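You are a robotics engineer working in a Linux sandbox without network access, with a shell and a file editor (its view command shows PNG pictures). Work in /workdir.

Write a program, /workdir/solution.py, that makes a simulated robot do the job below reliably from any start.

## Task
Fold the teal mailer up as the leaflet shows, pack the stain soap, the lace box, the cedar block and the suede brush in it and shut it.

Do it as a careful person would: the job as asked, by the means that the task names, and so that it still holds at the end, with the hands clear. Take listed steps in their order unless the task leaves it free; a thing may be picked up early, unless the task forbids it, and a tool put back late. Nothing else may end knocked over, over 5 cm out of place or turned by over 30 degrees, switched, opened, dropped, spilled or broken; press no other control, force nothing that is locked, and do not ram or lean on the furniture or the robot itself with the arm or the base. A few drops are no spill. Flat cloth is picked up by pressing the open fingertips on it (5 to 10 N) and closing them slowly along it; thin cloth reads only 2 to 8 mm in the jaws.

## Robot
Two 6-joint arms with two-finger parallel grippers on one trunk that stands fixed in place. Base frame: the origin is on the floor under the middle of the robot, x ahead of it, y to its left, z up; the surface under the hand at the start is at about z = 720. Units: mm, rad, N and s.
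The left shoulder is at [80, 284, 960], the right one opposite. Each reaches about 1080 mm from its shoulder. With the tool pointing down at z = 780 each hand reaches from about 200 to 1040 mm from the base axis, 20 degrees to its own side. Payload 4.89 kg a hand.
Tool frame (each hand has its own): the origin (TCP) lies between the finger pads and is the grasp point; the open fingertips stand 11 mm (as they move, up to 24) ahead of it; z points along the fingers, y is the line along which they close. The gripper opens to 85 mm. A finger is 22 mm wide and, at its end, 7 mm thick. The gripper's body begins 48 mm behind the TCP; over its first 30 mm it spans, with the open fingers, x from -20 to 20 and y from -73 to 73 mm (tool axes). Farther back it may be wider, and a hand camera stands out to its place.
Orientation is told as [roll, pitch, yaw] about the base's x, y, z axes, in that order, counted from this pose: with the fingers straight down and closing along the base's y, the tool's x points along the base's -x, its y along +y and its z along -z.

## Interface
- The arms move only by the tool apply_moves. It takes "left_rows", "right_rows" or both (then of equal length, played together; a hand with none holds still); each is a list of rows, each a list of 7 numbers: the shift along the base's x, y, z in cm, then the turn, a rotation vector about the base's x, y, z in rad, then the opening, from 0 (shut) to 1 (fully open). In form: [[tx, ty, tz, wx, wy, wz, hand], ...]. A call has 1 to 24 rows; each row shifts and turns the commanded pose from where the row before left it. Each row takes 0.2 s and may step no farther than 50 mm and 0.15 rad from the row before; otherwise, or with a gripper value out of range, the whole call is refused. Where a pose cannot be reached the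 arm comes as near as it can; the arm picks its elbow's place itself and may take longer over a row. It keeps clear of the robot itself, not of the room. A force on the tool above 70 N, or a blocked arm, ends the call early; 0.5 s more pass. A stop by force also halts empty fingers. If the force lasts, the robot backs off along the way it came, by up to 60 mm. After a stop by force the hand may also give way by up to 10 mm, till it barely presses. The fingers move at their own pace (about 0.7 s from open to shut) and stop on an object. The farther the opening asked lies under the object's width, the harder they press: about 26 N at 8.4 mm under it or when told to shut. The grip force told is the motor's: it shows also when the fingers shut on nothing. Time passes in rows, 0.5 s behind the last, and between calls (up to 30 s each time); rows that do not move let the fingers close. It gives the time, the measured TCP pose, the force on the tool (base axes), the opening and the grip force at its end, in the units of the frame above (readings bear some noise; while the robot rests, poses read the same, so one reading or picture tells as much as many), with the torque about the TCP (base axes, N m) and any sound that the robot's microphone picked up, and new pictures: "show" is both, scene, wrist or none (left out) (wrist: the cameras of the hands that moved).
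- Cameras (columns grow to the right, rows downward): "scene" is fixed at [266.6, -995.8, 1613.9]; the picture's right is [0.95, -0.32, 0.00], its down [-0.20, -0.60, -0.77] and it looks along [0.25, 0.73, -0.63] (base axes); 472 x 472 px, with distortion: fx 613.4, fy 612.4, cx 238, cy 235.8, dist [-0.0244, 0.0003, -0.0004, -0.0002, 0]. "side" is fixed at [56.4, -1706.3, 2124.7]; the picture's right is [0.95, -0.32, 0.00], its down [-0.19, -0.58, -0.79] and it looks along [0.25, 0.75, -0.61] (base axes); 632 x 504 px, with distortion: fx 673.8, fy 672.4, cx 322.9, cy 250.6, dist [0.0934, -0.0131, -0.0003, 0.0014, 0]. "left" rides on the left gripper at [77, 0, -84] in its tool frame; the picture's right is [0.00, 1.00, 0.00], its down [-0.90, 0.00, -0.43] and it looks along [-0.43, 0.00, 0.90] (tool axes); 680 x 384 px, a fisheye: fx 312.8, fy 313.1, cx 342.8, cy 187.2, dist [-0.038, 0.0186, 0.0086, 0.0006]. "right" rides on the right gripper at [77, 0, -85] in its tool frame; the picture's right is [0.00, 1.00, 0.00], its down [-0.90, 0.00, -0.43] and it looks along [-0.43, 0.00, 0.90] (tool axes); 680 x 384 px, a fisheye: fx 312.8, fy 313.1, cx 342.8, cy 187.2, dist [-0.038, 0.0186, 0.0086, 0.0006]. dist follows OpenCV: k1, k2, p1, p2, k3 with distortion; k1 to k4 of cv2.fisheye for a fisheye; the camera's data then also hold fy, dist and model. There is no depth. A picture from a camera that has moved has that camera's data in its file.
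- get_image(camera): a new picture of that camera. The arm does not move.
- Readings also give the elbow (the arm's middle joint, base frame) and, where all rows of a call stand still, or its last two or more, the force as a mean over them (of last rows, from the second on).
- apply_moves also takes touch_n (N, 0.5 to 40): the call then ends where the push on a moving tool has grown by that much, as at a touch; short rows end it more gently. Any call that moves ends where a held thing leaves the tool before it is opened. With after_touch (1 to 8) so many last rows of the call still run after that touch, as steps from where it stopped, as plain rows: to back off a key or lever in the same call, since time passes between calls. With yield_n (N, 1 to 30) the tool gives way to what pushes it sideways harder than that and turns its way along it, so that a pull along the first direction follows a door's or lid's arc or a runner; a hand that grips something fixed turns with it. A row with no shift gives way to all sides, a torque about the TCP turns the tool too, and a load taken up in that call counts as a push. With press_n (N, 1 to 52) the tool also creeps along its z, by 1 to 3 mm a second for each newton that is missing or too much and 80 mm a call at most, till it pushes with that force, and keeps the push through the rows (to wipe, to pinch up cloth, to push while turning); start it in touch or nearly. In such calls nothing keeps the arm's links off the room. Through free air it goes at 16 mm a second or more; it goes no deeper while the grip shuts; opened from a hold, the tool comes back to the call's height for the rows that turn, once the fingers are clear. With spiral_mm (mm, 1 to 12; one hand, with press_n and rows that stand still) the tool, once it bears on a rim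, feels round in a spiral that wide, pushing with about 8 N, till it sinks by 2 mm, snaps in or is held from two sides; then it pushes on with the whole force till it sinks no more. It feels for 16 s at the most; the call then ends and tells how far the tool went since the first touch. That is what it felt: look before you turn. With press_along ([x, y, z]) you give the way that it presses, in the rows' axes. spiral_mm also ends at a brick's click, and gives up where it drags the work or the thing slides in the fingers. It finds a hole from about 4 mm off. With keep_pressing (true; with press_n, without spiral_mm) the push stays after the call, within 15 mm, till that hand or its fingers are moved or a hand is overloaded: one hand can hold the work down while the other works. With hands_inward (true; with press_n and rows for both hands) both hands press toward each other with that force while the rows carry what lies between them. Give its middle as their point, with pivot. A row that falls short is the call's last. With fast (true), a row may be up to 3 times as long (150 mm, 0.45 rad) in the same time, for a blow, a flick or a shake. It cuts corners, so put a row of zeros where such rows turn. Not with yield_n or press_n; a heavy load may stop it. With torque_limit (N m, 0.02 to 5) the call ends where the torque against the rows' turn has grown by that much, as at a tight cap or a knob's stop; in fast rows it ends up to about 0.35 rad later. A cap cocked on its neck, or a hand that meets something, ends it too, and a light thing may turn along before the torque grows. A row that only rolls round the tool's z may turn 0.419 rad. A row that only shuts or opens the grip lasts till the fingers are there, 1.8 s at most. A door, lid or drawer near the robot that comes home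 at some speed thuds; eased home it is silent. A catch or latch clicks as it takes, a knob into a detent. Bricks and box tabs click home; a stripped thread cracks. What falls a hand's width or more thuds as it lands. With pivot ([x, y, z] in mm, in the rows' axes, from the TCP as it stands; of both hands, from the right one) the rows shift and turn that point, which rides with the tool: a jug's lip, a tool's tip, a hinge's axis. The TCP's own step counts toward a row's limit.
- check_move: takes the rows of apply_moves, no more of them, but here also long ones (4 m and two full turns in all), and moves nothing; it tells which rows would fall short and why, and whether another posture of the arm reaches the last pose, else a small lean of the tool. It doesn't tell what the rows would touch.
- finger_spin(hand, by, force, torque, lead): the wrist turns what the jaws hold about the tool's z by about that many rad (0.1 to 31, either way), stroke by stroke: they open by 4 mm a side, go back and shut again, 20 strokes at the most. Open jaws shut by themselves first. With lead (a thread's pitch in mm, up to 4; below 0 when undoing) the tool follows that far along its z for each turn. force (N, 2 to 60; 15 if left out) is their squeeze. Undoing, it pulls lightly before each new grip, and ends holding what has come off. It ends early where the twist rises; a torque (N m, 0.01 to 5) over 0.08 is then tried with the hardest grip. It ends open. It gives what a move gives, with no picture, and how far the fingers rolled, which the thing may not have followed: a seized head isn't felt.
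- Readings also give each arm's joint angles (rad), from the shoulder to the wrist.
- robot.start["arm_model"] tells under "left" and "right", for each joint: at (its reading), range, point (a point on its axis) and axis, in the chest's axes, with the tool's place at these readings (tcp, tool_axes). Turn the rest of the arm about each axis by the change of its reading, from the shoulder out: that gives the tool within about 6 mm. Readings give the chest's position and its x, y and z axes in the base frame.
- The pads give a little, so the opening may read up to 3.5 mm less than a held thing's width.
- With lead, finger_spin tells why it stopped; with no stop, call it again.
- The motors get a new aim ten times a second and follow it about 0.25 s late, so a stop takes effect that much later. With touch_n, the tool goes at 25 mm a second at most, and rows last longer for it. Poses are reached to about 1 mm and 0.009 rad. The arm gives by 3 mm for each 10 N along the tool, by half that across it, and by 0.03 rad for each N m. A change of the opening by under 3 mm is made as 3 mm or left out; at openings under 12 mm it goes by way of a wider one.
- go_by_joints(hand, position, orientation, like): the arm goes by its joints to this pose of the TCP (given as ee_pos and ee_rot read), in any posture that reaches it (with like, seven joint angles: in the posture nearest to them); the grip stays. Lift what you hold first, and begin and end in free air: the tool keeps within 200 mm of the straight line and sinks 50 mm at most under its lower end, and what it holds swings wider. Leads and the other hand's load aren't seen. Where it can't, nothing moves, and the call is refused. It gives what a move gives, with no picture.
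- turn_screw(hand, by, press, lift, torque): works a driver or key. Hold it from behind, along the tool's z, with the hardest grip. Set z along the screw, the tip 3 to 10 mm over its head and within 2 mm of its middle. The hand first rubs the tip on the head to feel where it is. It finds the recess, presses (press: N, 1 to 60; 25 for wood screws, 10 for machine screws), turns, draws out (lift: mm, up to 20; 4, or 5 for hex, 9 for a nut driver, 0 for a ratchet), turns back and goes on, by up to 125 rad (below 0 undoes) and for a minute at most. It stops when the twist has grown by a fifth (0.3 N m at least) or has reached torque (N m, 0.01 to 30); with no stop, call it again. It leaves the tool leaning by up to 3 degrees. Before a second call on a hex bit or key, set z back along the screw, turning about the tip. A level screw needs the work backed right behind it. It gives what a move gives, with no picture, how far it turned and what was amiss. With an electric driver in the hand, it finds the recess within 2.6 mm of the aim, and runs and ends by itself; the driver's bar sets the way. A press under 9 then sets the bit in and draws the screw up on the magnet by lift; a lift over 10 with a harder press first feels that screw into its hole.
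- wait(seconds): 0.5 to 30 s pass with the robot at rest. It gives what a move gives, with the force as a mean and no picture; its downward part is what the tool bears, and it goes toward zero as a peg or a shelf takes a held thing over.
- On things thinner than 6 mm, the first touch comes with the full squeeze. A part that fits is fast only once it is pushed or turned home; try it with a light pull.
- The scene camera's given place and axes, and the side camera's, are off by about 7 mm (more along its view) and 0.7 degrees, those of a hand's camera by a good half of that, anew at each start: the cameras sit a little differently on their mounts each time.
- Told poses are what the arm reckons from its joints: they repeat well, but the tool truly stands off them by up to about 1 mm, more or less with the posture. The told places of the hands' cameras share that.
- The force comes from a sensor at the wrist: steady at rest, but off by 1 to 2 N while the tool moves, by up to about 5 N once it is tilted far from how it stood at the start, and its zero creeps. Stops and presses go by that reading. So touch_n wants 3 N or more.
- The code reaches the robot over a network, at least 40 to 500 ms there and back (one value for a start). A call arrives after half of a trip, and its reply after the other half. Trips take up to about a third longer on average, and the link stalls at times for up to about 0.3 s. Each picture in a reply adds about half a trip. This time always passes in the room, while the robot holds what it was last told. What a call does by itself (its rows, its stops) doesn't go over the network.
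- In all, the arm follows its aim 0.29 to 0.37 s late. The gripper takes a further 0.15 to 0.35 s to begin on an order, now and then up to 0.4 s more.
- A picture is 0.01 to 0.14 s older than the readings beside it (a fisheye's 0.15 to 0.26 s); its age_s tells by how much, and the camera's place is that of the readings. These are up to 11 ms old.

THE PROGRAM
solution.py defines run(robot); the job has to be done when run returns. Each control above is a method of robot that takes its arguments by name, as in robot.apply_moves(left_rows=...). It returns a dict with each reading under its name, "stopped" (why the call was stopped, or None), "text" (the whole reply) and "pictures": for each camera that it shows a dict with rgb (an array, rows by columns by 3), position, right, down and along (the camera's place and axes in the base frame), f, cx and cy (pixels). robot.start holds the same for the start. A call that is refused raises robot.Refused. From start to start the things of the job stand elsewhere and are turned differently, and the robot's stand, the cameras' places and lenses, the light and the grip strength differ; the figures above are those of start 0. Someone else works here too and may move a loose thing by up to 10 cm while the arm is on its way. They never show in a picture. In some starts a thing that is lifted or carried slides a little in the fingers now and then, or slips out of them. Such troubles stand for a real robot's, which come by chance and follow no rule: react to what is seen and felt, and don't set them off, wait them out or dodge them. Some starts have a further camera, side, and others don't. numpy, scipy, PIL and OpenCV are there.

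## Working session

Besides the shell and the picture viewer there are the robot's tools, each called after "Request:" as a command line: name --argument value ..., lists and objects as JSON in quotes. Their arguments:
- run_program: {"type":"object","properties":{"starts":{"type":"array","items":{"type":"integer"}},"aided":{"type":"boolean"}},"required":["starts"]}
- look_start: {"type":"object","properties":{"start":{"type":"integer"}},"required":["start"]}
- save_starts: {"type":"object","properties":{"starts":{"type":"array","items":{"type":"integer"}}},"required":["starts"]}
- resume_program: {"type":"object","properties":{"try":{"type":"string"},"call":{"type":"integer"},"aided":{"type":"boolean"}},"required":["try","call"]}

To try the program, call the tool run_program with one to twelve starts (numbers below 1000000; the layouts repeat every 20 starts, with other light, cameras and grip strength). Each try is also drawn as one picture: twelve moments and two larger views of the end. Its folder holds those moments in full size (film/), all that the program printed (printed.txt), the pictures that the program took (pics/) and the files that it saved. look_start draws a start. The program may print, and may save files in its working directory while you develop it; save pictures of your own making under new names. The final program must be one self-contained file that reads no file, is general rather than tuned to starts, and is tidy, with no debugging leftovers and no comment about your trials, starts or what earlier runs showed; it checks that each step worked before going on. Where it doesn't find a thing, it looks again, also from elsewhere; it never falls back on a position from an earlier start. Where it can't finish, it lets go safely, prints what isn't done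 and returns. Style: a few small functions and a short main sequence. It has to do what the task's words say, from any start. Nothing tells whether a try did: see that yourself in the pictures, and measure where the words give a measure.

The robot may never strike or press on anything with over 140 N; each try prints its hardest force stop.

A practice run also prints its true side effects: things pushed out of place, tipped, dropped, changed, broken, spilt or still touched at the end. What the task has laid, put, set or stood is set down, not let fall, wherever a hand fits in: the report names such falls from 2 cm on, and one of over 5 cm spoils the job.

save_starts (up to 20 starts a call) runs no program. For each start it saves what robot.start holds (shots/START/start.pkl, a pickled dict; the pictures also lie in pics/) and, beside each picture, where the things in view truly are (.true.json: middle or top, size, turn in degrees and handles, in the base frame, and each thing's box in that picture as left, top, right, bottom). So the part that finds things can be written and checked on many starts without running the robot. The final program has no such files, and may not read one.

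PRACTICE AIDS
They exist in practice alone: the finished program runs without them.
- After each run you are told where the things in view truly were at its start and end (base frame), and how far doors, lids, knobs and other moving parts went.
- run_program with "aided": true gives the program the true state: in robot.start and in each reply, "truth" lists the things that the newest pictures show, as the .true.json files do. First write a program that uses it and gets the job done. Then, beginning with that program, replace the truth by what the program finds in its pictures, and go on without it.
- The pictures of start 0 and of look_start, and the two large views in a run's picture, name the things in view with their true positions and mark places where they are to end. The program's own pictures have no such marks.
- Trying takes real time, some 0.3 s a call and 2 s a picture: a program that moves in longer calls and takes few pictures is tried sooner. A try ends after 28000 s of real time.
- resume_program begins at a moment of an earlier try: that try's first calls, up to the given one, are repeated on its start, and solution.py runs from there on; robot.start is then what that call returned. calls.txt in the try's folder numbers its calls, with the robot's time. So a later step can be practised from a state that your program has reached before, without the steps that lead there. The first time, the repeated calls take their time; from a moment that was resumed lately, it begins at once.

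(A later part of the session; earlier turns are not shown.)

Request:
run_program --starts '[2,4,7,16,0,9,11,18]' --aided true

```text
start 2: the program ran to its end; ended at 120 s after 62 calls; force stops 0; side effects: parcel front is still touched; picture: runs/039_start2/film.png
truly, at the start (base frame, mm): teal mailer middle [335.0, -191.0, 721.0], turned -124.0 degrees; stain soap middle [435.0, 159.0, 738.0], turned 39.0 degrees; teal mailer inside top [338.0, -193.0, 723.0], turned -124.0 degrees; lace box middle [385.0, 214.0, 737.0], turned 33.0 degrees; cedar block middle [347.0, 279.0, 737.0], turned 39.0 degrees; suede brush middle [298.0, 334.0, 737.0], turned 33.0 degrees; leaflet middle [758.0, -92.0, 853.0], turned -103.0 degrees; teal mailer left lid wing middle [546.0, -202.0, 721.0], turned to 0.0 degrees (shut 90.0, open 0.0); teal mailer left back ear middle [477.0, -139.0, 721.0], turned to 0.0 degrees (shut 90.0, open 0.0); teal mailer tuck flap middle [555.0, -338.0, 721.0], turned to -0.0 degrees (shut 90.0, open 0.0); teal mailer lid middle [484.0, -291.0, 721.0], turned to 0.0 degrees (shut 90.0, open 0.0); teal mailer left inner wall middle [442.0, -32.0, 721.0], turned to 0.0 degrees (shut 90.0, open 0.0); teal mailer left wall top middle [424.0, -58.0, 721.0], turned to 0.0 degrees (shut 90.0, open 0.0); teal mailer left outer wall middle [406.0, -85.0, 721.0], turned to 0.0 degrees (shut 90.0, open 0.0); teal mailer back wall middle [410.0, -242.0, 721.0], turned to -0.0 degrees (shut 90.0, open 0.0); teal mailer right lid wing middle [425.0, -382.0, 721.0], turned to 0.0 degrees (shut 90.0, open 0.0)
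truly, at the end (base frame, mm): teal mailer middle [276.0, -209.0, 722.0], turned -94.0 degrees; stain soap middle [435.0, 159.0, 738.0], turned 39.0 degrees; teal mailer inside top [280.0, -209.0, 723.0], turned -94.0 degrees; lace box middle [385.0, 214.0, 737.0], turned 33.0 degrees; cedar block middle [347.0, 279.0, 737.0], turned 39.0 degrees; suede brush middle [298.0, 334.0, 737.0], turned 33.0 degrees; teal mailer front wall middle [211.0, -205.0, 750.0], turned to 82.8 degrees (shut 90.0, open 0.0); teal mailer right front ear middle [202.0, -326.0, 749.0], turned to -1.1 degrees (shut 90.0, open 0.0); teal mailer left front ear middle [219.0, -83.0, 749.0], turned to -1.1 degrees (shut 90.0, open 0.0); teal mailer right outer wall middle [267.0, -336.0, 722.0], turned to 0.1 degrees (shut 90.0, open 0.0); teal mailer left outer wall middle [285.0, -82.0, 722.0], turned to 0.0 degrees (shut 90.0, open 0.0); teal mailer back wall middle [366.0, -215.0, 722.0], turned to -0.0 degrees (shut 90.0, open 0.0); teal mailer right wall top middle [265.0, -368.0, 722.0], turned to 0.0 degrees (shut 90.0, open 0.0); teal mailer left wall top middle [287.0, -49.0, 722.0], turned to -0.0 degrees (shut 90.0, open 0.0); teal mailer right back ear middle [357.0, -337.0, 722.0], turned to 0.1 degrees (shut 90.0, open 0.0); teal mailer left back ear middle [373.0, -93.0, 722.0], turned to 0.0 degrees (shut 90.0, open 0.0)
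truly, parts that move: teal mailer left lid wing turns from 90 (shut) to 0 (open) degrees: 0 at the start, 0 to 0 on the way, 0 at the end; teal mailer left back ear turns from 90 (shut) to 0 (open) degrees: 0 at the start, 0 to 0 on the way, 0 at the end; teal mailer tuck flap turns from 90 (shut) to 0 (open) degrees: -0 at the start, -0 to -0 on the way, -0 at the end; teal mailer lid turns from 90 (shut) to 0 (open) degrees: 0 at the start, 0 to 0 on the way, -0 at the end; teal mailer left inner wall turns from 90 (shut) to 0 (open) degrees: 0 at the start, 0 to 0 on the way, -0 at the end; teal mailer left wall top turns from 90 (shut) to 0 (open) degrees: 0 at the start, 0 to 0 on the way, -0 at the end; teal mailer left outer wall turns from 90 (shut) to 0 (open) degrees: 0 at the start, 0 to 0.1 on the way, 0 at the end; teal mailer back wall turns from 90 (shut) to 0 (open) degrees: -0 at the start, -0 to 0.4 on the way, -0 at the end
front_wall: the panel slipped off the fingers
Not finished: a place is out of reach.

start 4: the program ran to its end; ended at 848 s after 524 calls; force stops 0; side effects: none; picture: runs/039_start4/film.png
truly, at the start (base frame, mm): teal mailer middle [430.0, -71.0, 721.0], turned -84.0 degrees; stain soap middle [700.0, 313.0, 738.0], turned 115.0 degrees; teal mailer inside top [434.0, -71.0, 723.0], turned -84.0 degrees; lace box middle [635.0, 278.0, 737.0], turned 109.0 degrees; cedar block middle [563.0, 258.0, 737.0], turned 115.0 degrees; suede brush middle [498.0, 222.0, 737.0], turned 109.0 degrees; teal mailer back wall middle [520.0, -61.0, 721.0], turned to -0.0 degrees (shut 90.0, open 0.0); teal mailer lid middle [609.0, -52.0, 721.0], turned to 0.0 degrees (shut 90.0, open 0.0); teal mailer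 right back ear middle [532.0, -183.0, 721.0], turned to 0.0 degrees (shut 90.0, open 0.0); teal mailer right lid wing middle [622.0, -160.0, 721.0], turned to 0.0 degrees (shut 90.0, open 0.0); teal mailer tuck flap middle [693.0, -43.0, 721.0], turned to -0.0 degrees (shut 90.0, open 0.0); teal mailer left lid wing middle [598.0, 56.0, 721.0], turned to 0.0 degrees (shut 90.0, open 0.0); teal mailer right outer wall middle [444.0, -198.0, 721.0], turned to 0.0 degrees (shut 90.0, open 0.0); teal mailer left back ear middle [506.0, 60.0, 721.0], turned to 0.0 degrees (shut 90.0, open 0.0); teal mailer right wall top middle [447.0, -230.0, 721.0], turned to 0.0 degrees (shut 90.0, open 0.0); teal mailer left outer wall middle [417.0, 56.0, 721.0], turned to 0.0 degrees (shut 90.0, open 0.0)
truly, at the end (base frame, mm): teal mailer middle [555.0, -156.0, 721.0], turned -91.0 degrees; stain soap middle [584.0, -195.0, 732.0], turned 89.0 degrees; teal mailer inside top [559.0, -157.0, 723.0], turned -91.0 degrees; lace box middle [585.0, -114.0, 731.0], turned 89.0 degrees; cedar block middle [527.0, -114.0, 731.0], turned 89.0 degrees; suede brush middle [529.0, -198.0, 731.0], turned 88.0 degrees; teal mailer right wall top middle [553.0, -252.0, 780.0], turned to 84.4 degrees (shut 90.0, open 0.0); teal mailer left wall top middle [557.0, -61.0, 779.0], turned to 93.2 degrees (shut 90.0, open 0.0); teal mailer left front ear middle [523.0, -60.0, 750.0], turned to 89.5 degrees (shut 90.0, open 0.0); teal mailer right front ear middle [518.0, -251.0, 750.0], turned to 89.5 degrees (shut 90.0, open 0.0); teal mailer left lid wing middle [557.0, -71.0, 756.0], turned to 93.7 degrees (shut 90.0, open 0.0); teal mailer right lid wing middle [553.0, -242.0, 756.0], turned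 to 94.4 degrees (shut 90.0, open 0.0); teal mailer left outer wall middle [557.0, -58.0, 751.0], turned to 89.5 degrees (shut 90.0, open 0.0); teal mailer right outer wall middle [553.0, -255.0, 751.0], turned to 89.5 degrees (shut 90.0, open 0.0); teal mailer right inner wall middle [553.0, -248.0, 752.0], turned to 94.9 degrees (shut 90.0, open 0.0); teal mailer left inner wall middle [557.0, -65.0, 751.0], turned to 86.1 degrees (shut 90.0, open 0.0)
truly, parts that move: teal mailer back wall turns from 90 (shut) to 0 (open) degrees: -0 at the start, -0 to 137 on the way, 91.2 at the end; teal mailer lid turns from 90 (shut) to 0 (open) degrees: 0 at the start, -37.1 to 91.2 on the way, 91 at the end; teal mailer right back ear turns from 90 (shut) to 0 (open) degrees: 0 at the start, -3.7 to 156.6 on the way, 89.6 at the end; teal mailer right lid wing turns from 90 (shut) to 0 (open) degrees: 0 at the start, 0 to 167.1 on the way, 94.4 at the end; teal mailer tuck flap turns from 90 (shut) to 0 (open) degrees: -0 at the start, -0 to 113.7 on the way, 88.6 at the end; teal mailer left lid wing turns from 90 (shut) to 0 (open) degrees: 0 at the start, 0 to 165.7 on the way, 93.7 at the end; teal mailer right outer wall turns from 90 (shut) to 0 (open) degrees: 0 at the start, 0 to 90.5 on the way, 89.5 at the end; teal mailer left back ear turns from 90 (shut) to 0 (open) degrees: 0 at the start, -3.7 to 156.1 on the way, 89.5 at the end
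Not finished: the step 'shut lid' does not work.

start 7: the program ran to its end; ended at 964 s after 561 calls; force stops 1, the hardest at 74 N; side effects: none; picture: runs/039_start7/film.png
truly, at the start (base frame, mm): teal mailer middle [464.0, 8.0, 721.0], turned -87.0 degrees; stain soap middle [722.0, 366.0, 738.0], turned 76.0 degrees; teal mailer inside top [468.0, 9.0, 723.0], turned -87.0 degrees; lace box middle [649.0, 380.0, 737.0], turned 70.0 degrees; cedar block middle [580.0, 409.0, 737.0], turned 76.0 degrees; suede brush middle [507.0, 423.0, 737.0], turned 70.0 degrees; teal mailer back wall middle [555.0, 13.0, 721.0], turned to -0.0 degrees (shut 90.0, open 0.0); teal mailer lid middle [643.0, 18.0, 721.0], turned to -0.0 degrees (shut 90.0, open 0.0); teal mailer right back ear middle [560.0, -109.0, 721.0], turned to 0.0 degrees (shut 90.0, open 0.0); teal mailer right lid wing middle [651.0, -90.0, 721.0], turned to 0.0 degrees (shut 90.0, open 0.0); goods board middle [614.0, 395.0, 724.0], turned 73.0 degrees; teal mailer left back ear middle [546.0, 135.0, 721.0], turned to 0.0 degrees (shut 90.0, open 0.0); teal mailer right outer wall middle [471.0, -119.0, 721.0], turned to 0.0 degrees (shut 90.0, open 0.0); teal mailer left lid wing middle [638.0, 127.0, 721.0], turned to 0.0 degrees (shut 90.0, open 0.0); teal mailer tuck flap middle [728.0, 23.0, 721.0], turned to -0.0 degrees (shut 90.0, open 0.0); teal mailer left outer wall middle [457.0, 136.0, 721.0], turned to 0.0 degrees (shut 90.0, open 0.0)
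truly, at the end (base frame, mm): teal mailer middle [547.0, -85.0, 721.0], turned -92.0 degrees; stain soap middle [574.0, -124.0, 732.0], turned 88.0 degrees; teal mailer inside top [551.0, -85.0, 723.0], turned -92.0 degrees; lace box middle [576.0, -43.0, 731.0], turned 87.0 degrees; cedar block middle [523.0, -42.0, 731.0], turned 87.0 degrees; suede brush middle [521.0, -124.0, 731.0], turned 88.0 degrees; teal mailer left wall top middle [550.0, 10.0, 780.0], turned to 83.0 degrees (shut 90.0, open 0.0); teal mailer right wall top middle [543.0, -180.0, 780.0], turned to 81.1 degrees (shut 90.0, open 0.0); teal mailer left front ear middle [515.0, 11.0, 750.0], turned to 89.5 degrees (shut 90.0, open 0.0); teal mailer right front ear middle [509.0, -179.0, 750.0], turned to 89.5 degrees (shut 90.0, open 0.0); teal mailer left lid wing middle [549.0, -1.0, 756.0], turned to 97.3 degrees (shut 90.0, open 0.0); teal mailer left outer wall middle [550.0, 14.0, 751.0], turned to 89.6 degrees (shut 90.0, open 0.0); teal mailer left inner wall middle [550.0, 7.0, 752.0], turned to 96.2 degrees (shut 90.0, open 0.0); teal mailer right lid wing middle [544.0, -170.0, 756.0], turned to 95.1 degrees (shut 90.0, open 0.0); teal mailer right outer wall middle [543.0, -183.0, 751.0], turned to 89.6 degrees (shut 90.0, open 0.0); teal mailer right inner wall middle [544.0, -176.0, 752.0], turned to 98.1 degrees (shut 90.0, open 0.0)
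truly, parts that move: teal mailer back wall turns from 90 (shut) to 0 (open) degrees: -0 at the start, -0 to 137.8 on the way, 91.2 at the end; teal mailer lid turns from 90 (shut) to 0 (open) degrees: -0 at the start, -34.8 to 91.1 on the way, 91 at the end; teal mailer right back ear turns from 90 (shut) to 0 (open) degrees: 0 at the start, -5 to 154.1 on the way, 89.6 at the end; teal mailer right lid wing turns from 90 (shut) to 0 (open) degrees: 0 at the start, 0 to 166.7 on the way, 95.1 at the end; teal mailer left back ear turns from 90 (shut) to 0 (open) degrees: 0 at the start, -5 to 157.7 on the way, 89.5 at the end; teal mailer right outer wall turns from 90 (shut) to 0 (open) degrees: 0 at the start, -0.1 to 90.6 on the way, 89.6 at the end; teal mailer left lid wing turns from 90 (shut) to 0 (open) degrees: 0 at the start, 0 to 170 on the way, 97.3 at the end; teal mailer tuck flap turns from 90 (shut) to 0 (open) degrees: -0 at the start, -0 to 112.5 on the way, 88.6 at the end
front_wall: the panel slipped off the fingers
pack: the lace box slipped out of the fingers
pack: the suede brush is not where it was
pack: the suede brush is not where it was
pack: stopped in row 4 (left hand): the force on the tool passed its limit at 74 N (the readings are from after the stop); the commanded pose is now the measured one
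The mailer is folded, packed and shut.

start 16: the program ran to its end; ended at 864 s after 452 calls; force stops 0; side effects: none; picture: runs/039_start16/film.png
truly, at the start (base frame, mm): teal mailer middle [565.0, 46.0, 721.0], turned -81.0 degrees; stain soap middle [596.0, 380.0, 738.0], turned -105.0 degrees; teal mailer inside top [569.0, 46.0, 723.0], turned -81.0 degrees; lace box middle [669.0, 364.0, 737.0], turned -111.0 degrees; cedar block middle [737.0, 334.0, 737.0], turned -105.0 degrees; suede brush middle [810.0, 318.0, 737.0], turned -111.0 degrees; teal mailer right back ear middle [672.0, -62.0, 721.0], turned to 0.0 degrees (shut 90.0, open 0.0); teal mailer right outer wall middle [585.0, -80.0, 721.0], turned to 0.0 degrees (shut 90.0, open 0.0); teal mailer right wall top middle [590.0, -112.0, 721.0], turned to 0.0 degrees (shut 90.0, open 0.0); teal mailer right inner wall middle [595.0, -144.0, 721.0], turned to 0.0 degrees (shut 90.0, open 0.0); teal mailer right lid wing middle [761.0, -34.0, 721.0], turned to 0.0 degrees (shut 90.0, open 0.0); teal mailer right front ear middle [496.0, -89.0, 721.0], turned to -0.0 degrees (shut 90.0, open 0.0); teal mailer back wall middle [655.0, 59.0, 721.0], turned to -0.0 degrees (shut 90.0, open 0.0); goods board middle [703.0, 349.0, 724.0], turned -108.0 degrees; teal mailer lid middle [743.0, 73.0, 721.0], turned to 0.0 degrees (shut 90.0, open 0.0); teal mailer front wall middle [476.0, 32.0, 721.0], turned to 0.0 degrees (shut 90.0, open 0.0)
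truly, at the end (base frame, mm): teal mailer middle [546.0, -83.0, 721.0], turned -91.0 degrees; stain soap middle [580.0, -121.0, 732.0], turned -90.0 degrees; teal mailer inside top [550.0, -83.0, 723.0], turned -91.0 degrees; lace box middle [580.0, -41.0, 731.0], turned -90.0 degrees; cedar block middle [522.0, -43.0, 731.0], turned -92.0 degrees; suede brush middle [524.0, -125.0, 731.0], turned -91.0 degrees; teal mailer right wall top middle [545.0, -178.0, 780.0], turned to 82.9 degrees (shut 90.0, open 0.0); teal mailer left wall top middle [547.0, 12.0, 780.0], turned to 86.3 degrees (shut 90.0, open 0.0); teal mailer right front ear middle [511.0, -178.0, 750.0], turned to 89.5 degrees (shut 90.0, open 0.0); teal mailer left front ear middle [512.0, 13.0, 750.0], turned to 89.5 degrees (shut 90.0, open 0.0); teal mailer right lid wing middle [545.0, -167.0, 756.0], turned to 96.8 degrees (shut 90.0, open 0.0); teal mailer left lid wing middle [547.0, 3.0, 756.0], turned to 94.2 degrees (shut 90.0, open 0.0); teal mailer right outer wall middle [545.0, -181.0, 751.0], turned to 89.6 degrees (shut 90.0, open 0.0); teal mailer left outer wall middle [547.0, 16.0, 751.0], turned to 89.5 degrees (shut 90.0, open 0.0); teal mailer right inner wall middle [545.0, -174.0, 752.0], turned to 96.4 degrees (shut 90.0, open 0.0); teal mailer left inner wall middle [547.0, 9.0, 751.0], turned to 93.0 degrees (shut 90.0, open 0.0)
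truly, parts that move: teal mailer right back ear turns from 90 (shut) to 0 (open) degrees: 0 at the start, -6 to 157.8 on the way, 89.6 at the end; teal mailer right outer wall turns from 90 (shut) to 0 (open) degrees: 0 at the start, 0 to 90.5 on the way, 89.6 at the end; teal mailer right wall top turns from 90 (shut) to 0 (open) degrees: 0 at the start, 0 to 83 on the way, 82.9 at the end; teal mailer right inner wall turns from 90 (shut) to 0 (open) degrees: 0 at the start, 0 to 139.8 on the way, 96.4 at the end; teal mailer right lid wing turns from 90 (shut) to 0 (open) degrees: 0 at the start, 0 to 169.6 on the way, 96.8 at the end; teal mailer right front ear turns from 90 (shut) to 0 (open) degrees: -0 at the start, -0.4 to 159.9 on the way, 89.5 at the end; teal mailer back wall turns from 90 (shut) to 0 (open) degrees: -0 at the start, -0 to 138.5 on the way, 91.3 at the end; teal mailer lid turns from 90 (shut) to 0 (open) degrees: 0 at the start, -36 to 91 on the way, 90.9 at the end
front_wall: the panel slipped off the fingers
front_wall: the panel slipped off the fingers
The mailer is folded, packed and shut.

start 0: the program ran to its end; ended at 523 s after 293 calls; force stops 5, the hardest at 70 N; side effects: none; picture: runs/039_start0/film.png
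truly, at the start (base frame, mm): teal mailer middle [518.0, -115.0, 721.0], turned -133.0 degrees; stain soap middle [448.0, 165.0, 738.0], turned -85.0 degrees; teal mailer inside top [521.0, -118.0, 723.0], turned -133.0 degrees; lace box middle [522.0, 176.0, 737.0], turned -91.0 degrees; cedar block middle [596.0, 170.0, 737.0], turned -85.0 degrees; suede brush middle [670.0, 180.0, 737.0], turned -91.0 degrees; goods board middle [559.0, 173.0, 724.0], turned -88.0 degrees; teal mailer back wall middle [585.0, -176.0, 721.0], turned to -0.0 degrees (shut 90.0, open 0.0); teal mailer lid middle [650.0, -236.0, 721.0], turned to 0.0 degrees (shut 90.0, open 0.0); teal mailer left lid wing middle [725.0, -157.0, 721.0], turned to 0.0 degrees (shut 90.0, open 0.0); teal mailer left back ear middle [667.0, -85.0, 721.0], turned to 0.0 degrees (shut 90.0, open 0.0); teal mailer tuck flap middle [713.0, -294.0, 721.0], turned to -0.0 degrees (shut 90.0, open 0.0); teal mailer right lid wing middle [578.0, -317.0, 721.0], turned to 0.0 degrees (shut 90.0, open 0.0); teal mailer left outer wall middle [605.0, -21.0, 721.0], turned to 0.0 degrees (shut 90.0, open 0.0); teal mailer right back ear middle [501.0, -265.0, 721.0], turned to 0.0 degrees (shut 90.0, open 0.0); leaflet middle [917.0, -106.0, 853.0], turned -78.0 degrees
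truly, at the end (base frame, mm): teal mailer middle [529.0, -178.0, 721.0], turned -95.0 degrees; stain soap middle [448.0, 165.0, 738.0], turned -85.0 degrees; teal mailer inside top [533.0, -178.0, 723.0], turned -95.0 degrees; lace box middle [522.0, 176.0, 737.0], turned -91.0 degrees; cedar block middle [596.0, 170.0, 737.0], turned -85.0 degrees; suede brush middle [670.0, 180.0, 737.0], turned -91.0 degrees; teal mailer right lid wing middle [580.0, -292.0, 841.0], turned to 1.0 degrees (shut 90.0, open 0.0); teal mailer left lid wing middle [601.0, -76.0, 841.0], turned to 0.9 degrees (shut 90.0, open 0.0); teal mailer tuck flap middle [582.0, -183.0, 923.0], turned to 24.5 degrees (shut 90.0, open 0.0); teal mailer right inner wall middle [516.0, -308.0, 787.0], turned to 77.2 degrees (shut 90.0, open 0.0); teal mailer left wall top middle [538.0, -83.0, 780.0], turned to 83.4 degrees (shut 90.0, open 0.0); teal mailer right wall top middle [515.0, -322.0, 761.0], turned to 7.9 degrees (shut 90.0, open 0.0); teal mailer left front ear middle [504.0, -80.0, 749.0], turned to 89.5 degrees (shut 90.0, open 0.0); teal mailer right front ear middle [485.0, -271.0, 749.0], turned to 85.6 degrees (shut 90.0, open 0.0); teal mailer left outer wall middle [538.0, -80.0, 751.0], turned to 89.6 degrees (shut 90.0, open 0.0); teal mailer lid middle [591.0, -184.0, 839.0], turned to -0.4 degrees (shut 90.0, open 0.0)
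truly, parts that move: teal mailer back wall turns from 90 (shut) to 0 (open) degrees: -0 at the start, -0 to 138.9 on the way, 89.4 at the end; teal mailer lid turns from 90 (shut) to 0 (open) degrees: 0 at the start, -0.9 to 11.2 on the way, -0.4 at the end; teal mailer left lid wing turns from 90 (shut) to 0 (open) degrees: 0 at the start, 0 to 1 on the way, 0.9 at the end; teal mailer left back ear turns from 90 (shut) to 0 (open) degrees: 0 at the start, -6.7 to 157.7 on the way, 89.5 at the end; teal mailer tuck flap turns from 90 (shut) to 0 (open) degrees: -0 at the start, -0 to 54.2 on the way, 24.5 at the end; teal mailer right lid wing turns from 90 (shut) to 0 (open) degrees: 0 at the start, 0 to 1.1 on the way, 1 at the end; teal mailer left outer wall turns from 90 (shut) to 0 (open) degrees: 0 at the start, 0 to 90.4 on the way, 89.6 at the end; teal mailer right back ear turns from 90 (shut) to 0 (open) degrees: 0 at the start, -6.7 to 154.4 on the way, 85.6 at the end
side_wall: stopped in row 3 (left hand): the force on the tool passed its limit at 70 N (the readings are from after the stop); the commanded pose is now the measured one
side_wall: stopped in row 5 (right hand): the force on the tool passed its limit at 70 N (the readings are from after the stop); the commanded pose is now the measured one
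side_wall: stopped in row 5 (right hand): the force on the tool passed its limit at 70 N (the readings are from after the stop); the commanded pose is now the measured one
side_wall: stopped in row 4 (right hand): the force on the tool passed its limit at 70 N (the readings are from after the stop); the commanded pose is now the measured one
side_wall: stopped in row 4 (right hand): the force on the tool passed its limit at 70 N (the readings are from after the stop); the commanded pose is now the measured one
Not finished: the step 'side wall' does not work.

start 9: the program ran to its end; ended at 387 s after 223 calls; force stops 0; side effects: none; picture: runs/039_start9/film.png
truly, at the start (base frame, mm): teal mailer middle [348.0, -114.0, 721.0], turned -76.0 degrees; stain soap middle [332.0, 294.0, 738.0], turned -105.0 degrees; teal mailer inside top [351.0, -113.0, 723.0], turned -76.0 degrees; lace box middle [405.0, 279.0, 737.0], turned -111.0 degrees; cedar block middle [472.0, 248.0, 737.0], turned -105.0 degrees; suede brush middle [545.0, 232.0, 737.0], turned -111.0 degrees; leaflet middle [757.0, -21.0, 853.0], turned -82.0 degrees; teal mailer right lid wing middle [549.0, -176.0, 721.0], turned to 0.0 degrees (shut 90.0, open 0.0); teal mailer tuck flap middle [604.0, -50.0, 721.0], turned to -0.0 degrees (shut 90.0, open 0.0); teal mailer lid middle [522.0, -71.0, 721.0], turned to -0.0 degrees (shut 90.0, open 0.0); teal mailer right back ear middle [464.0, -211.0, 721.0], turned to 0.0 degrees (shut 90.0, open 0.0); teal mailer back wall middle [436.0, -92.0, 721.0], turned to -0.0 degrees (shut 90.0, open 0.0); teal mailer left lid wing middle [497.0, 35.0, 721.0], turned to 0.0 degrees (shut 90.0, open 0.0); goods board middle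 [438.0, 263.0, 724.0], turned -108.0 degrees; teal mailer right outer wall middle [378.0, -238.0, 721.0], turned to 0.0 degrees (shut 90.0, open 0.0); teal mailer left back ear middle [405.0, 26.0, 721.0], turned to 0.0 degrees (shut 90.0, open 0.0)
truly, at the end (base frame, mm): teal mailer middle [476.0, -144.0, 721.0], turned -91.0 degrees; stain soap middle [332.0, 294.0, 738.0], turned -105.0 degrees; teal mailer inside top [480.0, -144.0, 723.0], turned -91.0 degrees; lace box middle [405.0, 279.0, 737.0], turned -111.0 degrees; cedar block middle [472.0, 248.0, 737.0], turned -105.0 degrees; suede brush middle [545.0, 232.0, 737.0], turned -111.0 degrees; teal mailer left lid wing middle [537.0, -36.0, 841.0], turned to 0.9 degrees (shut 90.0, open 0.0); teal mailer left wall top middle [477.0, -49.0, 779.0], turned to 91.2 degrees (shut 90.0, open 0.0); teal mailer right wall top middle [475.0, -239.0, 780.0], turned to 81.2 degrees (shut 90.0, open 0.0); teal mailer tuck flap middle [522.0, -145.0, 922.0], turned to 23.5 degrees (shut 90.0, open 0.0); teal mailer right front ear middle [440.0, -239.0, 750.0], turned to 89.5 degrees (shut 90.0, open 0.0); teal mailer right lid wing middle [534.0, -253.0, 841.0], turned to 1.0 degrees (shut 90.0, open 0.0); teal mailer lid middle [536.0, -145.0, 839.0], turned to 3.0 degrees (shut 90.0, open 0.0); teal mailer left outer wall middle [478.0, -45.0, 751.0], turned to 89.5 degrees (shut 90.0, open 0.0); teal mailer left inner wall middle [477.0, -53.0, 751.0], turned to 88.1 degrees (shut 90.0, open 0.0); teal mailer right inner wall middle [475.0, -235.0, 752.0], turned to 98.0 degrees (shut 90.0, open 0.0)
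truly, parts that move: teal mailer right lid wing turns from 90 (shut) to 0 (open) degrees: 0 at the start, 0 to 1.1 on the way, 1 at the end; teal mailer tuck flap turns from 90 (shut) to 0 (open) degrees: -0 at the start, -0 to 52.5 on the way, 23.5 at the end; teal mailer lid turns from 90 (shut) to 0 (open) degrees: -0 at the start, -0 to 14.4 on the way, 3 at the end; teal mailer right back ear turns from 90 (shut) to 0 (open) degrees: 0 at the start, -3.6 to 160 on the way, 89.6 at the end; teal mailer back wall turns from 90 (shut) to 0 (open) degrees: -0 at the start, -0 to 136.9 on the way, 89.3 at the end; teal mailer left lid wing turns from 90 (shut) to 0 (open) degrees: 0 at the start, 0 to 0.9 on the way, 0.9 at the end; teal mailer right outer wall turns from 90 (shut) to 0 (open) degrees: 0 at the start, 0 to 90.5 on the way, 89.6 at the end; teal mailer left back ear turns from 90 (shut) to 0 (open) degrees: 0 at the start, -3.6 to 155.1 on the way, 89.5 at the end
Not finished: a place is out of reach.

start 11: the program ran to its end; ended at 186 s after 134 calls; force stops 0; side effects: none; picture: runs/039_start11/film.png
truly, at the start (base frame, mm): teal mailer middle [416.0, -31.0, 721.0], turned -115.0 degrees; stain soap middle [594.0, 328.0, 738.0], turned 77.0 degrees; teal mailer inside top [420.0, -33.0, 723.0], turned -115.0 degrees; lace box middle [521.0, 341.0, 737.0], turned 71.0 degrees; cedar block middle [452.0, 369.0, 737.0], turned 77.0 degrees; suede brush middle [379.0, 382.0, 737.0], turned 71.0 degrees; goods board middle [487.0, 355.0, 724.0], turned 74.0 degrees; teal mailer back wall middle [498.0, -69.0, 721.0], turned to -0.0 degrees (shut 90.0, open 0.0); teal mailer lid middle [579.0, -107.0, 721.0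], turned to 0.0 degrees (shut 90.0, open 0.0); teal mailer left lid wing middle [626.0, -9.0, 721.0], turned to 0.0 degrees (shut 90.0, open 0.0); teal mailer left back ear middle [549.0, 42.0, 721.0], turned to 0.0 degrees (shut 90.0, open 0.0); leaflet middle [800.0, -12.0, 853.0], turned -85.0 degrees; teal mailer tuck flap middle [656.0, -143.0, 721.0], turned to -0.0 degrees (shut 90.0, open 0.0); teal mailer left outer wall middle [471.0, 85.0, 721.0], turned to 0.0 degrees (shut 90.0, open 0.0); teal mailer left wall top middle [484.0, 114.0, 721.0], turned to 0.0 degrees (shut 90.0, open 0.0); teal mailer right lid wing middle [534.0, -206.0, 721.0], turned to 0.0 degrees (shut 90.0, open 0.0)
truly, at the end (base frame, mm): teal mailer middle [419.0, -42.0, 722.0], turned -116.0 degrees; stain soap middle [594.0, 328.0, 738.0], turned 77.0 degrees; teal mailer inside top [422.0, -44.0, 723.0], turned -116.0 degrees; lace box middle [521.0, 341.0, 737.0], turned 71.0 degrees; cedar block middle [452.0, 369.0, 737.0], turned 77.0 degrees; suede brush middle [379.0, 382.0, 737.0], turned 71.0 degrees; teal mailer right inner wall middle [335.0, -215.0, 722.0], turned to -0.0 degrees (shut 90.0, open 0.0); teal mailer left front ear middle [392.0, 106.0, 722.0], turned to 0.0 degrees (shut 90.0, open 0.0); teal mailer right wall top middle [349.0, -186.0, 722.0], turned to -0.0 degrees (shut 90.0, open 0.0); teal mailer right outer wall middle [363.0, -157.0, 722.0], turned to 0.0 degrees (shut 90.0, open 0.0); teal mailer front wall middle [337.0, -3.0, 722.0], turned to -0.0 degrees (shut 90.0, open 0.0); teal mailer right back ear middle [445.0, -191.0, 722.0], turned to 0.2 degrees (shut 90.0, open 0.0); teal mailer right front ear middle [285.0, -114.0, 722.0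], turned to 0.0 degrees (shut 90.0, open 0.0); teal mailer left outer wall middle [474.0, 72.0, 722.0], turned to 0.0 degrees (shut 90.0, open 0.0); teal mailer left wall top middle [488.0, 101.0, 722.0], turned to -0.0 degrees (shut 90.0, open 0.0); teal mailer left inner wall middle [502.0, 130.0, 722.0], turned to -0.0 degrees (shut 90.0, open 0.0)
truly, parts that move: teal mailer back wall turns from 90 (shut) to 0 (open) degrees: -0 at the start, -0 to -0 on the way, -0 at the end; teal mailer lid turns from 90 (shut) to 0 (open) degrees: 0 at the start, 0 to 0.4 on the way, 0 at the end; teal mailer left lid wing turns from 90 (shut) to 0 (open) degrees: 0 at the start, 0 to 122 on the way, 72 at the end; teal mailer left back ear turns from 90 (shut) to 0 (open) degrees: 0 at the start, 0 to 0.1 on the way, 0.1 at the end; teal mailer tuck flap turns from 90 (shut) to 0 (open) degrees: -0 at the start, -0 to -0 on the way, 0 at the end; teal mailer left outer wall turns from 90 (shut) to 0 (open) degrees: 0 at the start, 0 to 0 on the way, 0 at the end; teal mailer left wall top turns from 90 (shut) to 0 (open) degrees: 0 at the start, 0 to 0 on the way, -0 at the end; teal mailer right lid wing turns from 90 (shut) to 0 (open) degrees: 0 at the start, 0 to 0.2 on the way, 0.2 at the end
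front_wall: the panel slipped off the fingers
front_wall: the fingers missed the panel's edge
front_wall: the fingers missed the panel's edge
front_wall: the fingers missed the panel's edge
Not finished: the step 'front wall' does not work.

start 18: the program ran to its end; ended at 720 s after 455 calls; force stops 0; side effects: none; picture: runs/039_start18/film.png
truly, at the start (base frame, mm): teal mailer middle [341.0, -113.0, 721.0], turned -116.0 degrees; stain soap middle [384.0, 308.0, 738.0], turned -60.0 degrees; teal mailer inside top [345.0, -115.0, 723.0], turned -116.0 degrees; lace box middle [446.0, 349.0, 737.0], turned -66.0 degrees; cedar block middle [516.0, 376.0, 737.0], turned -60.0 degrees; suede brush middle [578.0, 416.0, 737.0], turned -66.0 degrees; teal mailer left lid wing middle [552.0, -96.0, 721.0], turned to 0.0 degrees (shut 90.0, open 0.0); goods board middle [481.0, 362.0, 724.0], turned -63.0 degrees; leaflet middle [789.0, -66.0, 853.0], turned -90.0 degrees; teal mailer left back ear middle [476.0, -43.0, 721.0], turned to 0.0 degrees (shut 90.0, open 0.0); teal mailer left inner wall middle [427.0, 59.0, 721.0], turned to 0.0 degrees (shut 90.0, open 0.0); teal mailer left wall top middle [412.0, 30.0, 721.0], turned to 0.0 degrees (shut 90.0, open 0.0); teal mailer left outer wall middle [398.0, 1.0, 721.0], turned to 0.0 degrees (shut 90.0, open 0.0); teal mailer lid middle [502.0, -193.0, 721.0], turned to 0.0 degrees (shut 90.0, open 0.0); teal mailer back wall middle [423.0, -153.0, 721.0], turned to -0.0 degrees (shut 90.0, open 0.0); teal mailer tuck flap middle [579.0, -230.0, 721.0], turned to -0.0 degrees (shut 90.0, open 0.0)
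truly, at the end (base frame, mm): teal mailer middle [464.0, -74.0, 721.0], turned -84.0 degrees; teal mailer inside top [468.0, -74.0, 723.0], turned -84.0 degrees; lace box middle [488.0, -29.0, 731.0], turned -83.0 degrees; cedar block middle [423.0, -52.0, 731.0], turned 95.0 degrees; suede brush middle [444.0, -122.0, 740.0], turned -85.0 degrees; teal mailer left wall top middle [454.0, 20.0, 780.0], turned to 80.7 degrees (shut 90.0, open 0.0); teal mailer right wall top middle [475.0, -169.0, 780.0], turned to 80.1 degrees (shut 90.0, open 0.0); teal mailer left lid wing middle [452.0, 11.0, 765.0], turned to 93.4 degrees (shut 90.0, open 0.0); teal mailer right lid wing middle [471.0, -158.0, 765.0], turned to 96.8 degrees (shut 90.0, open 0.0); teal mailer left front ear middle [420.0, 17.0, 749.0], turned to 89.5 degrees (shut 90.0, open 0.0); teal mailer left outer wall middle [454.0, 24.0, 751.0], turned to 89.6 degrees (shut 90.0, open 0.0); teal mailer left inner wall middle [454.0, 17.0, 752.0], turned to 98.5 degrees (shut 90.0, open 0.0); teal mailer right front ear middle [441.0, -172.0, 749.0], turned to 89.5 degrees (shut 90.0, open 0.0); teal mailer right outer wall middle [475.0, -172.0, 751.0], turned to 89.6 degrees (shut 90.0, open 0.0); teal mailer right inner wall middle [475.0, -165.0, 752.0], turned to 99.1 degrees (shut 90.0, open 0.0); teal mailer left back ear middle [487.0, 24.0, 749.0], turned to 89.6 degrees (shut 90.0, open 0.0)
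truly, parts that move: teal mailer left lid wing turns from 90 (shut) to 0 (open) degrees: 0 at the start, 0 to 165.3 on the way, 93.4 at the end; teal mailer left back ear turns from 90 (shut) to 0 (open) degrees: 0 at the start, -5.3 to 154.5 on the way, 89.6 at the end; teal mailer left inner wall turns from 90 (shut) to 0 (open) degrees: 0 at the start, 0 to 128.9 on the way, 98.5 at the end; teal mailer left wall top turns from 90 (shut) to 0 (open) degrees: 0 at the start, -0.4 to 80.9 on the way, 80.7 at the end; teal mailer left outer wall turns from 90 (shut) to 0 (open) degrees: 0 at the start, -0.1 to 90.4 on the way, 89.6 at the end; teal mailer lid turns from 90 (shut) to 0 (open) degrees: 0 at the start, -34.6 to 82.9 on the way, 82.7 at the end; teal mailer back wall turns from 90 (shut) to 0 (open) degrees: -0 at the start, -0 to 138 on the way, 91.2 at the end; teal mailer tuck flap turns from 90 (shut) to 0 (open) degrees: -0 at the start, -0 to 112.4 on the way, 96 at the end
pack: the cedar block slipped out of the fingers
pack: the cedar block slipped out of the fingers
The mailer is folded, packed and shut.
```

```bash
cd /workdir && W=190 ./lg 039 2; W=190 ./lg 039 11;  G='pushed|FAILED the|24:' W=150 ./lg 039 '*[^1]' | grep -E "==|t=[0-9]{2} "
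```

```text
== 039_start2
survey#0 t=5 n=292 at [333 -190] -124 err [-0.2 2.2] -0.3 st[1 0] la[-5 -4] ce[4 -4] su[-5 -4]
gauged#1 t=16 n=1520 at [335 -192] -124 err [-0.9 -0.1] -0.2 cams [0.2 0.7 -9.3 0 -0.1 0.3] [-0.4 2.8 1.9 0.1 -0.1 0.1] foot 618/?
 pushed low -0.5 t=37 |l [-21 -130 0] F[0 -15 2] g0 |r [-10 38 7] F[1 -6 42] g21 
 FAILED the panel slipped off the fingers t=42 |l [-21 -103 42] F[0 0 0] g0 |r [-10 39 7] F[2 -2 42] g21 24:14 55:-0
look#2 t=50 n=520 at [336 -194] -124 err [-0.9 0.7] 0.3 moved [1 1] FW=5/5
 pushed low -0.2 t=71 |l [-21 -129 0] F[0 -15 2] g0 |r [-10 38 7] F[2 -6 43] g21 
 peeled t=79 |l [-20 -138 38] F[0 0 1] g0 |r [-10 36 7] F[1 -5 43] g20 24:12 55:8
 over t=87 |l [-20 -41 31] F[-1 -4 5] g0 |r [-10 36 7] F[1 -5 42] g20 
look#3 t=107 n=471 at [337 -197] -124 err [-1 0.8] 0.4 moved [2 0] FW=80/81
 NOTE t=118 left hand out of reach, approached as far as the arm can: row 10 (row 10: the arm would meet the other arm; short by 6.0 mm and 0.07 rad)
 NOTE t=120 left hand out of reach, approached as far as the arm can: row 3 (row 3: the arm would meet the other arm; short by 36.0 mm and 0.0 rad)
Not finished: a place is out of reach.
== 039_start11
survey#0 t=4 n=69 at [482 -118] 8 err [-53.6 95.1] -123.1 st[11 8] la[0 2] ce[0 2] su[6 6]
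survey#1 t=7 n=106 at [531 -20] -239 err [49.5 105 ] 124.2 st[11 8] la[0 2] ce[0 2] su[6 9]
gauged#2 t=14 n=258 at [538 -24] -241 err [52.2 110.4] 126.5 cams [0.6 0.5 0.7 0.1 0 0.1] [0.4 -1.2 2.6 0.2 -0 -0.1] foot 713/?
 pushed low -0.4 t=33 |l [-20 -125 0] F[3 -15 3] g0 |r [-10 37 7] F[4 8 43] g22 
 FAILED the panel slipped off the fingers t=38 |l [-21 -105 33] F[0 0 0] g0 |r [-10 31 7] F[4 7 43] g22 24:16 55:0
look#3 t=46 n=79 at [540 -28] -241 err [53.3 111 ] 126.4 moved [-4 -7] FW=-38/-0
 pushed low -0.6 t=64 |l [-20 -126 1] F[2 -16 2] g0 |r [-10 38 7] F[4 9 42] g21 
 peeled t=70 |l [-20 -142 38] F[-1 1 0] g0 |r [-10 32 7] F[5 8 42] g21 24:9 55:5
 over t=76 |l [-21 -39 31] F[0 -1 4] g0 |r [-10 32 7] F[4 8 41] g21 
look#4 t=96 n=82 at [540 -29] -241 err [53.4 110.7] 126.0 moved [-1 -5] FW=-39/-0
 pushed low -0.6 t=120 |l [-22 -100 0] F[0 -2 3] g0 |r [-10 38 7] F[4 8 44] g21 
 FAILED the fingers missed the panel's edge t=120 |l [-22 -100 0] F[0 -2 3] g0 |r [-10 38 7] F[4 8 44] g21 
look#5 t=127 n=86 at [541 -32] -241 err [53.8 111.1] 125.3 moved [-3 0] FW=-39/-0
 pushed low -0.6 t=150 |l [-21 -99 0] F[0 -1 1] g0 |r [-10 37 7] F[4 5 43] g21 
 FAILED the fingers missed the panel's edge t=150 |l [-21 -99 0] F[0 -1 1] g0 |r [-10 37 7] F[4 5 43] g21 
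look#6 t=157 n=81 at [542 -34] -241 err [54.3 111.7] 125.5 moved [-3 0] FW=-38/-0
 pushed low -0.5 t=180 |l [-21 -100 0] F[0 -2 3] g0 |r [-11 38 7] F[4 5 41] g21 
 FAILED the fingers missed the panel's edge t=180 |l [-21 -100 0] F[0 -2 3] g0 |r [-11 38 7] F[4 5 41] g21 
look#7 t=186 n=87 at [542 -37] -241 err [54.5 110.4] 125.4 moved [-2 1] FW=-39/-0
Not finished: the step 'front wall' does not work.
== 039_start0
 pushed low -0.6 t=32 |l [-20 -130 0] F[-1 -15 4] g0 |r [-11 39 7] F[6 -4 41] g22 
 peeled t=39 |l [-21 -138 38] F[-1 -1 -1] g0 |r [-11 39 7] F[7 0 42] g22 24:15 55:23
== 039_start16
 pushed low -0.6 t=40 |l [-21 -127 0] F[-2 -15 3] g0 |r [-10 41 7] F[2 -5 41] g21 
 FAILED the panel slipped off the fingers t=43 |l [-21 -120 19] F[0 0 0] g0 |r [-9 38 7] F[3 -2 40] g21 24:-0
 pushed low -0.6 t=76 |l [-22 -127 0] F[-1 -16 2] g0 |r [-9 41 7] F[1 -4 43] g21 
 FAILED the panel slipped off the fingers t=81 |l [-21 -104 38] F[0 0 0] g0 |r [-9 38 7] F[2 -3 42] g21 24:14 55:0
== 039_start18
 pushed low -0.7 t=28 |l [-21 -129 0] F[0 -16 2] g0 |r [-11 39 7] F[2 -3 43] g22 
 peeled t=33 |l [-21 -139 39] F[0 0 1] g0 |r [-10 37 7] F[2 -1 43] g21 24:16 55:7
 pushed low -0.7 t=93 |l [-40 166 7] F[-2 -8 43] g22 |r [0 303 1] F[0 16 1] g0 
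 peeled t=99 |l [-40 165 7] F[-1 -8 43] g22 |r [1 307 36] F[0 -1 0] g0 24:17 55:18
== 039_start2
 pushed low -0.5 t=37 |l [-21 -130 0] F[0 -15 2] g0 |r [-10 38 7] F[1 -6 42] g21 
 FAILED the panel slipped off the fingers t=42 |l [-21 -103 42] F[0 0 0] g0 |r [-10 39 7] F[2 -2 42] g21 24:14 55:-0
 pushed low -0.2 t=71 |l [-21 -129 0] F[0 -15 2] g0 |r [-10 38 7] F[2 -6 43] g21 
 peeled t=79 |l [-20 -138 38] F[0 0 1] g0 |r [-10 36 7] F[1 -5 43] g20 24:12 55:8
== 039_start4
 pushed low -3.0 t=30 |l [-22 -129 -3] F[-1 -17 5] g0 |r [-9 40 7] F[2 -3 41] g21 
 peeled t=36 |l [-21 -140 39] F[-1 0 1] g0 |r [-8 38 7] F[4 -1 41] g21 24:15 55:10
== 039_start7
 pushed low -0.9 t=37 |l [-21 -128 0] F[-3 -14 3] g0 |r [-9 40 7] F[3 -4 45] g22 
 FAILED the panel slipped off the fingers t=40 |l [-20 -124 19] F[0 1 0] g0 |r [-9 37 7] F[1 -3 41] g22 24:-1
 pushed low -0.6 t=68 |l [-21 -130 0] F[-1 -15 2] g0 |r [-10 39 7] F[1 -5 44] g22 
 peeled t=74 |l [-21 -137 39] F[0 1 0] g0 |r [-10 39 7] F[1 -4 44] g22 24:14 55:20
== 039_start9
 pushed low -1.0 t=27 |l [-22 -130 0] F[2 -16 1] g0 |r [-9 39 7] F[1 -4 45] g22 
 peeled t=33 |l [-22 -137 39] F[0 -1 0] g0 |r [-10 39 7] F[0 -3 45] g22 24:16 55:21
 pushed low -0.5 t=91 |l [-40 166 7] F[-2 -8 43] g22 |r [-1 303 1] F[0 17 1] g0 
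 peeled t=97 |l [-40 165 7] F[-1 -8 43] g22 |r [-1 307 35] F[0 -1 0] g0 24:17 55:17
```

View /workdir/runs/039_start11/film.png

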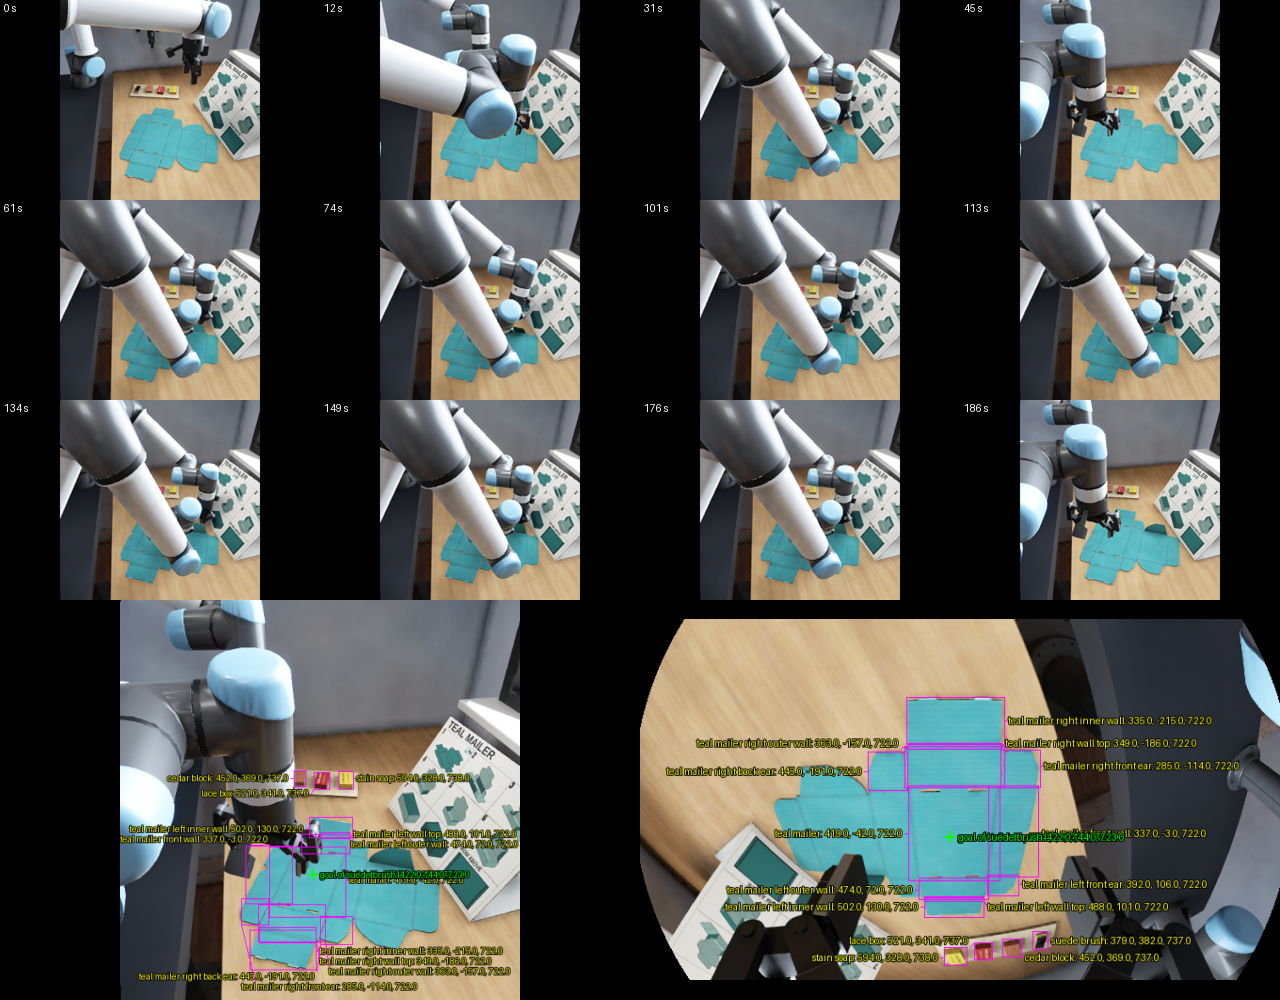

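```bash
cd /workdir && for s in 16 7; do W=150 ./lg 039 $s | head -12; done; G='pushed|peeled' W=130 ./lg 039 '*[^12]' | grep -v -E "t=[0-7][0-9] " | awk '{print $1,$2,$3,$4,$5,$6,$7,$8,$9,$10,$11,$12,$13,$14,$15,$16,$(NF-1),$NF}' | grep -E "peeled|==" | awk '{printf "%s %s %s; ", $2,$(NF-1),$NF} /==/{print ""}'
```

```text
== 039_start16
survey#0 t=4 n=299 at [564 42] -81 err [-3.6 1.8] 0.4 st[-11 -16] la[0 -2] ce[-1 -2] su[1 0]
gauged#1 t=14 n=1602 at [565 46] -81 err [0.2 -0.4] 0.1 cams [2.3 -0.1 10.9 0.2 0.1 0 ] [1.7 3.8 -7.8 0 -0 0.3] foot 856/?
 pushed low -0.6 t=40 |l [-21 -127 0] F[-2 -15 3] g0 |r [-10 41 7] F[2 -5 41] g21 
 FAILED the panel slipped off the fingers t=43 |l [-21 -120 19] F[0 0 0] g0 |r [-9 38 7] F[3 -2 40] g21 24:-0
look#2 t=50 n=549 at [569 44] -82 err [1.5 0.5] -0.4 moved [2 0] FW=-0/0
 pushed low -0.6 t=76 |l [-22 -127 0] F[-1 -16 2] g0 |r [-9 41 7] F[1 -4 43] g21 
 FAILED the panel slipped off the fingers t=81 |l [-21 -104 38] F[0 0 0] g0 |r [-9 38 7] F[2 -3 42] g21 24:14 55:0
look#3 t=88 n=541 at [573 42] -82 err [1.1 0.6] 0.2 moved [3 -1] FW=3/3
 pushed low -0.5 t=112 |l [-21 -127 0] F[0 -16 2] g0 |r [-10 41 7] F[3 -4 42] g22 
 peeled t=120 |l [-20 -139 39] F[0 0 0] g0 |r [-10 38 7] F[3 -3 42] g22 24:11 55:8
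 over t=128 |l [-20 -39 32] F[-1 -2 5] g0 |r [-10 38 7] F[3 -3 42] g22 
== 039_start7
survey#0 t=4 n=342 at [466 11] -87 err [2.4 -1.9] -0.1 st[-1 0] la[-1 -1] ce[0 -1] su[-5 0]
gauged#1 t=14 n=1630 at [464 7] -87 err [-0.6 0.1] -0.1 cams [-1.4 2.7 -1 0.4 -0.1 0.1] [0.4 4.6 7.8 -0 0.1 -0.3] foot 823/?
 pushed low -0.9 t=37 |l [-21 -128 0] F[-3 -14 3] g0 |r [-9 40 7] F[3 -4 45] g22 
 FAILED the panel slipped off the fingers t=40 |l [-20 -124 19] F[0 1 0] g0 |r [-9 37 7] F[1 -3 41] g22 24:-1
look#2 t=46 n=540 at [467 4] -87 err [-0.8 0.2] 0.4 moved [3 -1] FW=1/2
 pushed low -0.6 t=68 |l [-21 -130 0] F[-1 -15 2] g0 |r [-10 39 7] F[1 -5 44] g22 
 peeled t=74 |l [-21 -137 39] F[0 1 0] g0 |r [-10 39 7] F[1 -4 44] g22 24:14 55:20
 over t=82 |l [-21 -40 32] F[0 -1 4] g0 |r [-10 39 7] F[0 -4 44] g22 
look#3 t=103 n=450 at [468 2] -87 err [-1.2 1 ] 0.5 moved [2 0] FW=79/80
look#4 t=119 n=451 at [469 -80] -90 err [-1 -0] 0.1 moved [0 -1]
 pushed low -0.7 t=141 |l [-40 166 7] F[-3 -9 45] g22 |r [1 302 0] F[1 16 2] g0 
039_start0 == 039_start0; 
t=112 24:17 55:14; t=290 24:15 62:14; t=361 24:14 62:16; 039_start16 == 039_start16; 
t=120 24:11 55:8; t=199 24:18 55:17; t=407 24:13 62:15; t=486 24:13 62:11; 039_start18 == 039_start18; 
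t=99 24:17 55:18; t=273 24:14 62:16; t=335 24:11 62:12; 039_start4 == 039_start4; 
t=107 24:19 55:17; t=284 24:13 62:14; t=377 24:10 62:12; 039_start7 == 039_start7; 
t=148 24:16 55:16; t=347 24:13 62:14; t=418 24:13 62:16; 039_start9 == 039_start9; 
t=97 24:17 55:17; t=274 24:15 62:16; t=352 24:14 62:12; 
```

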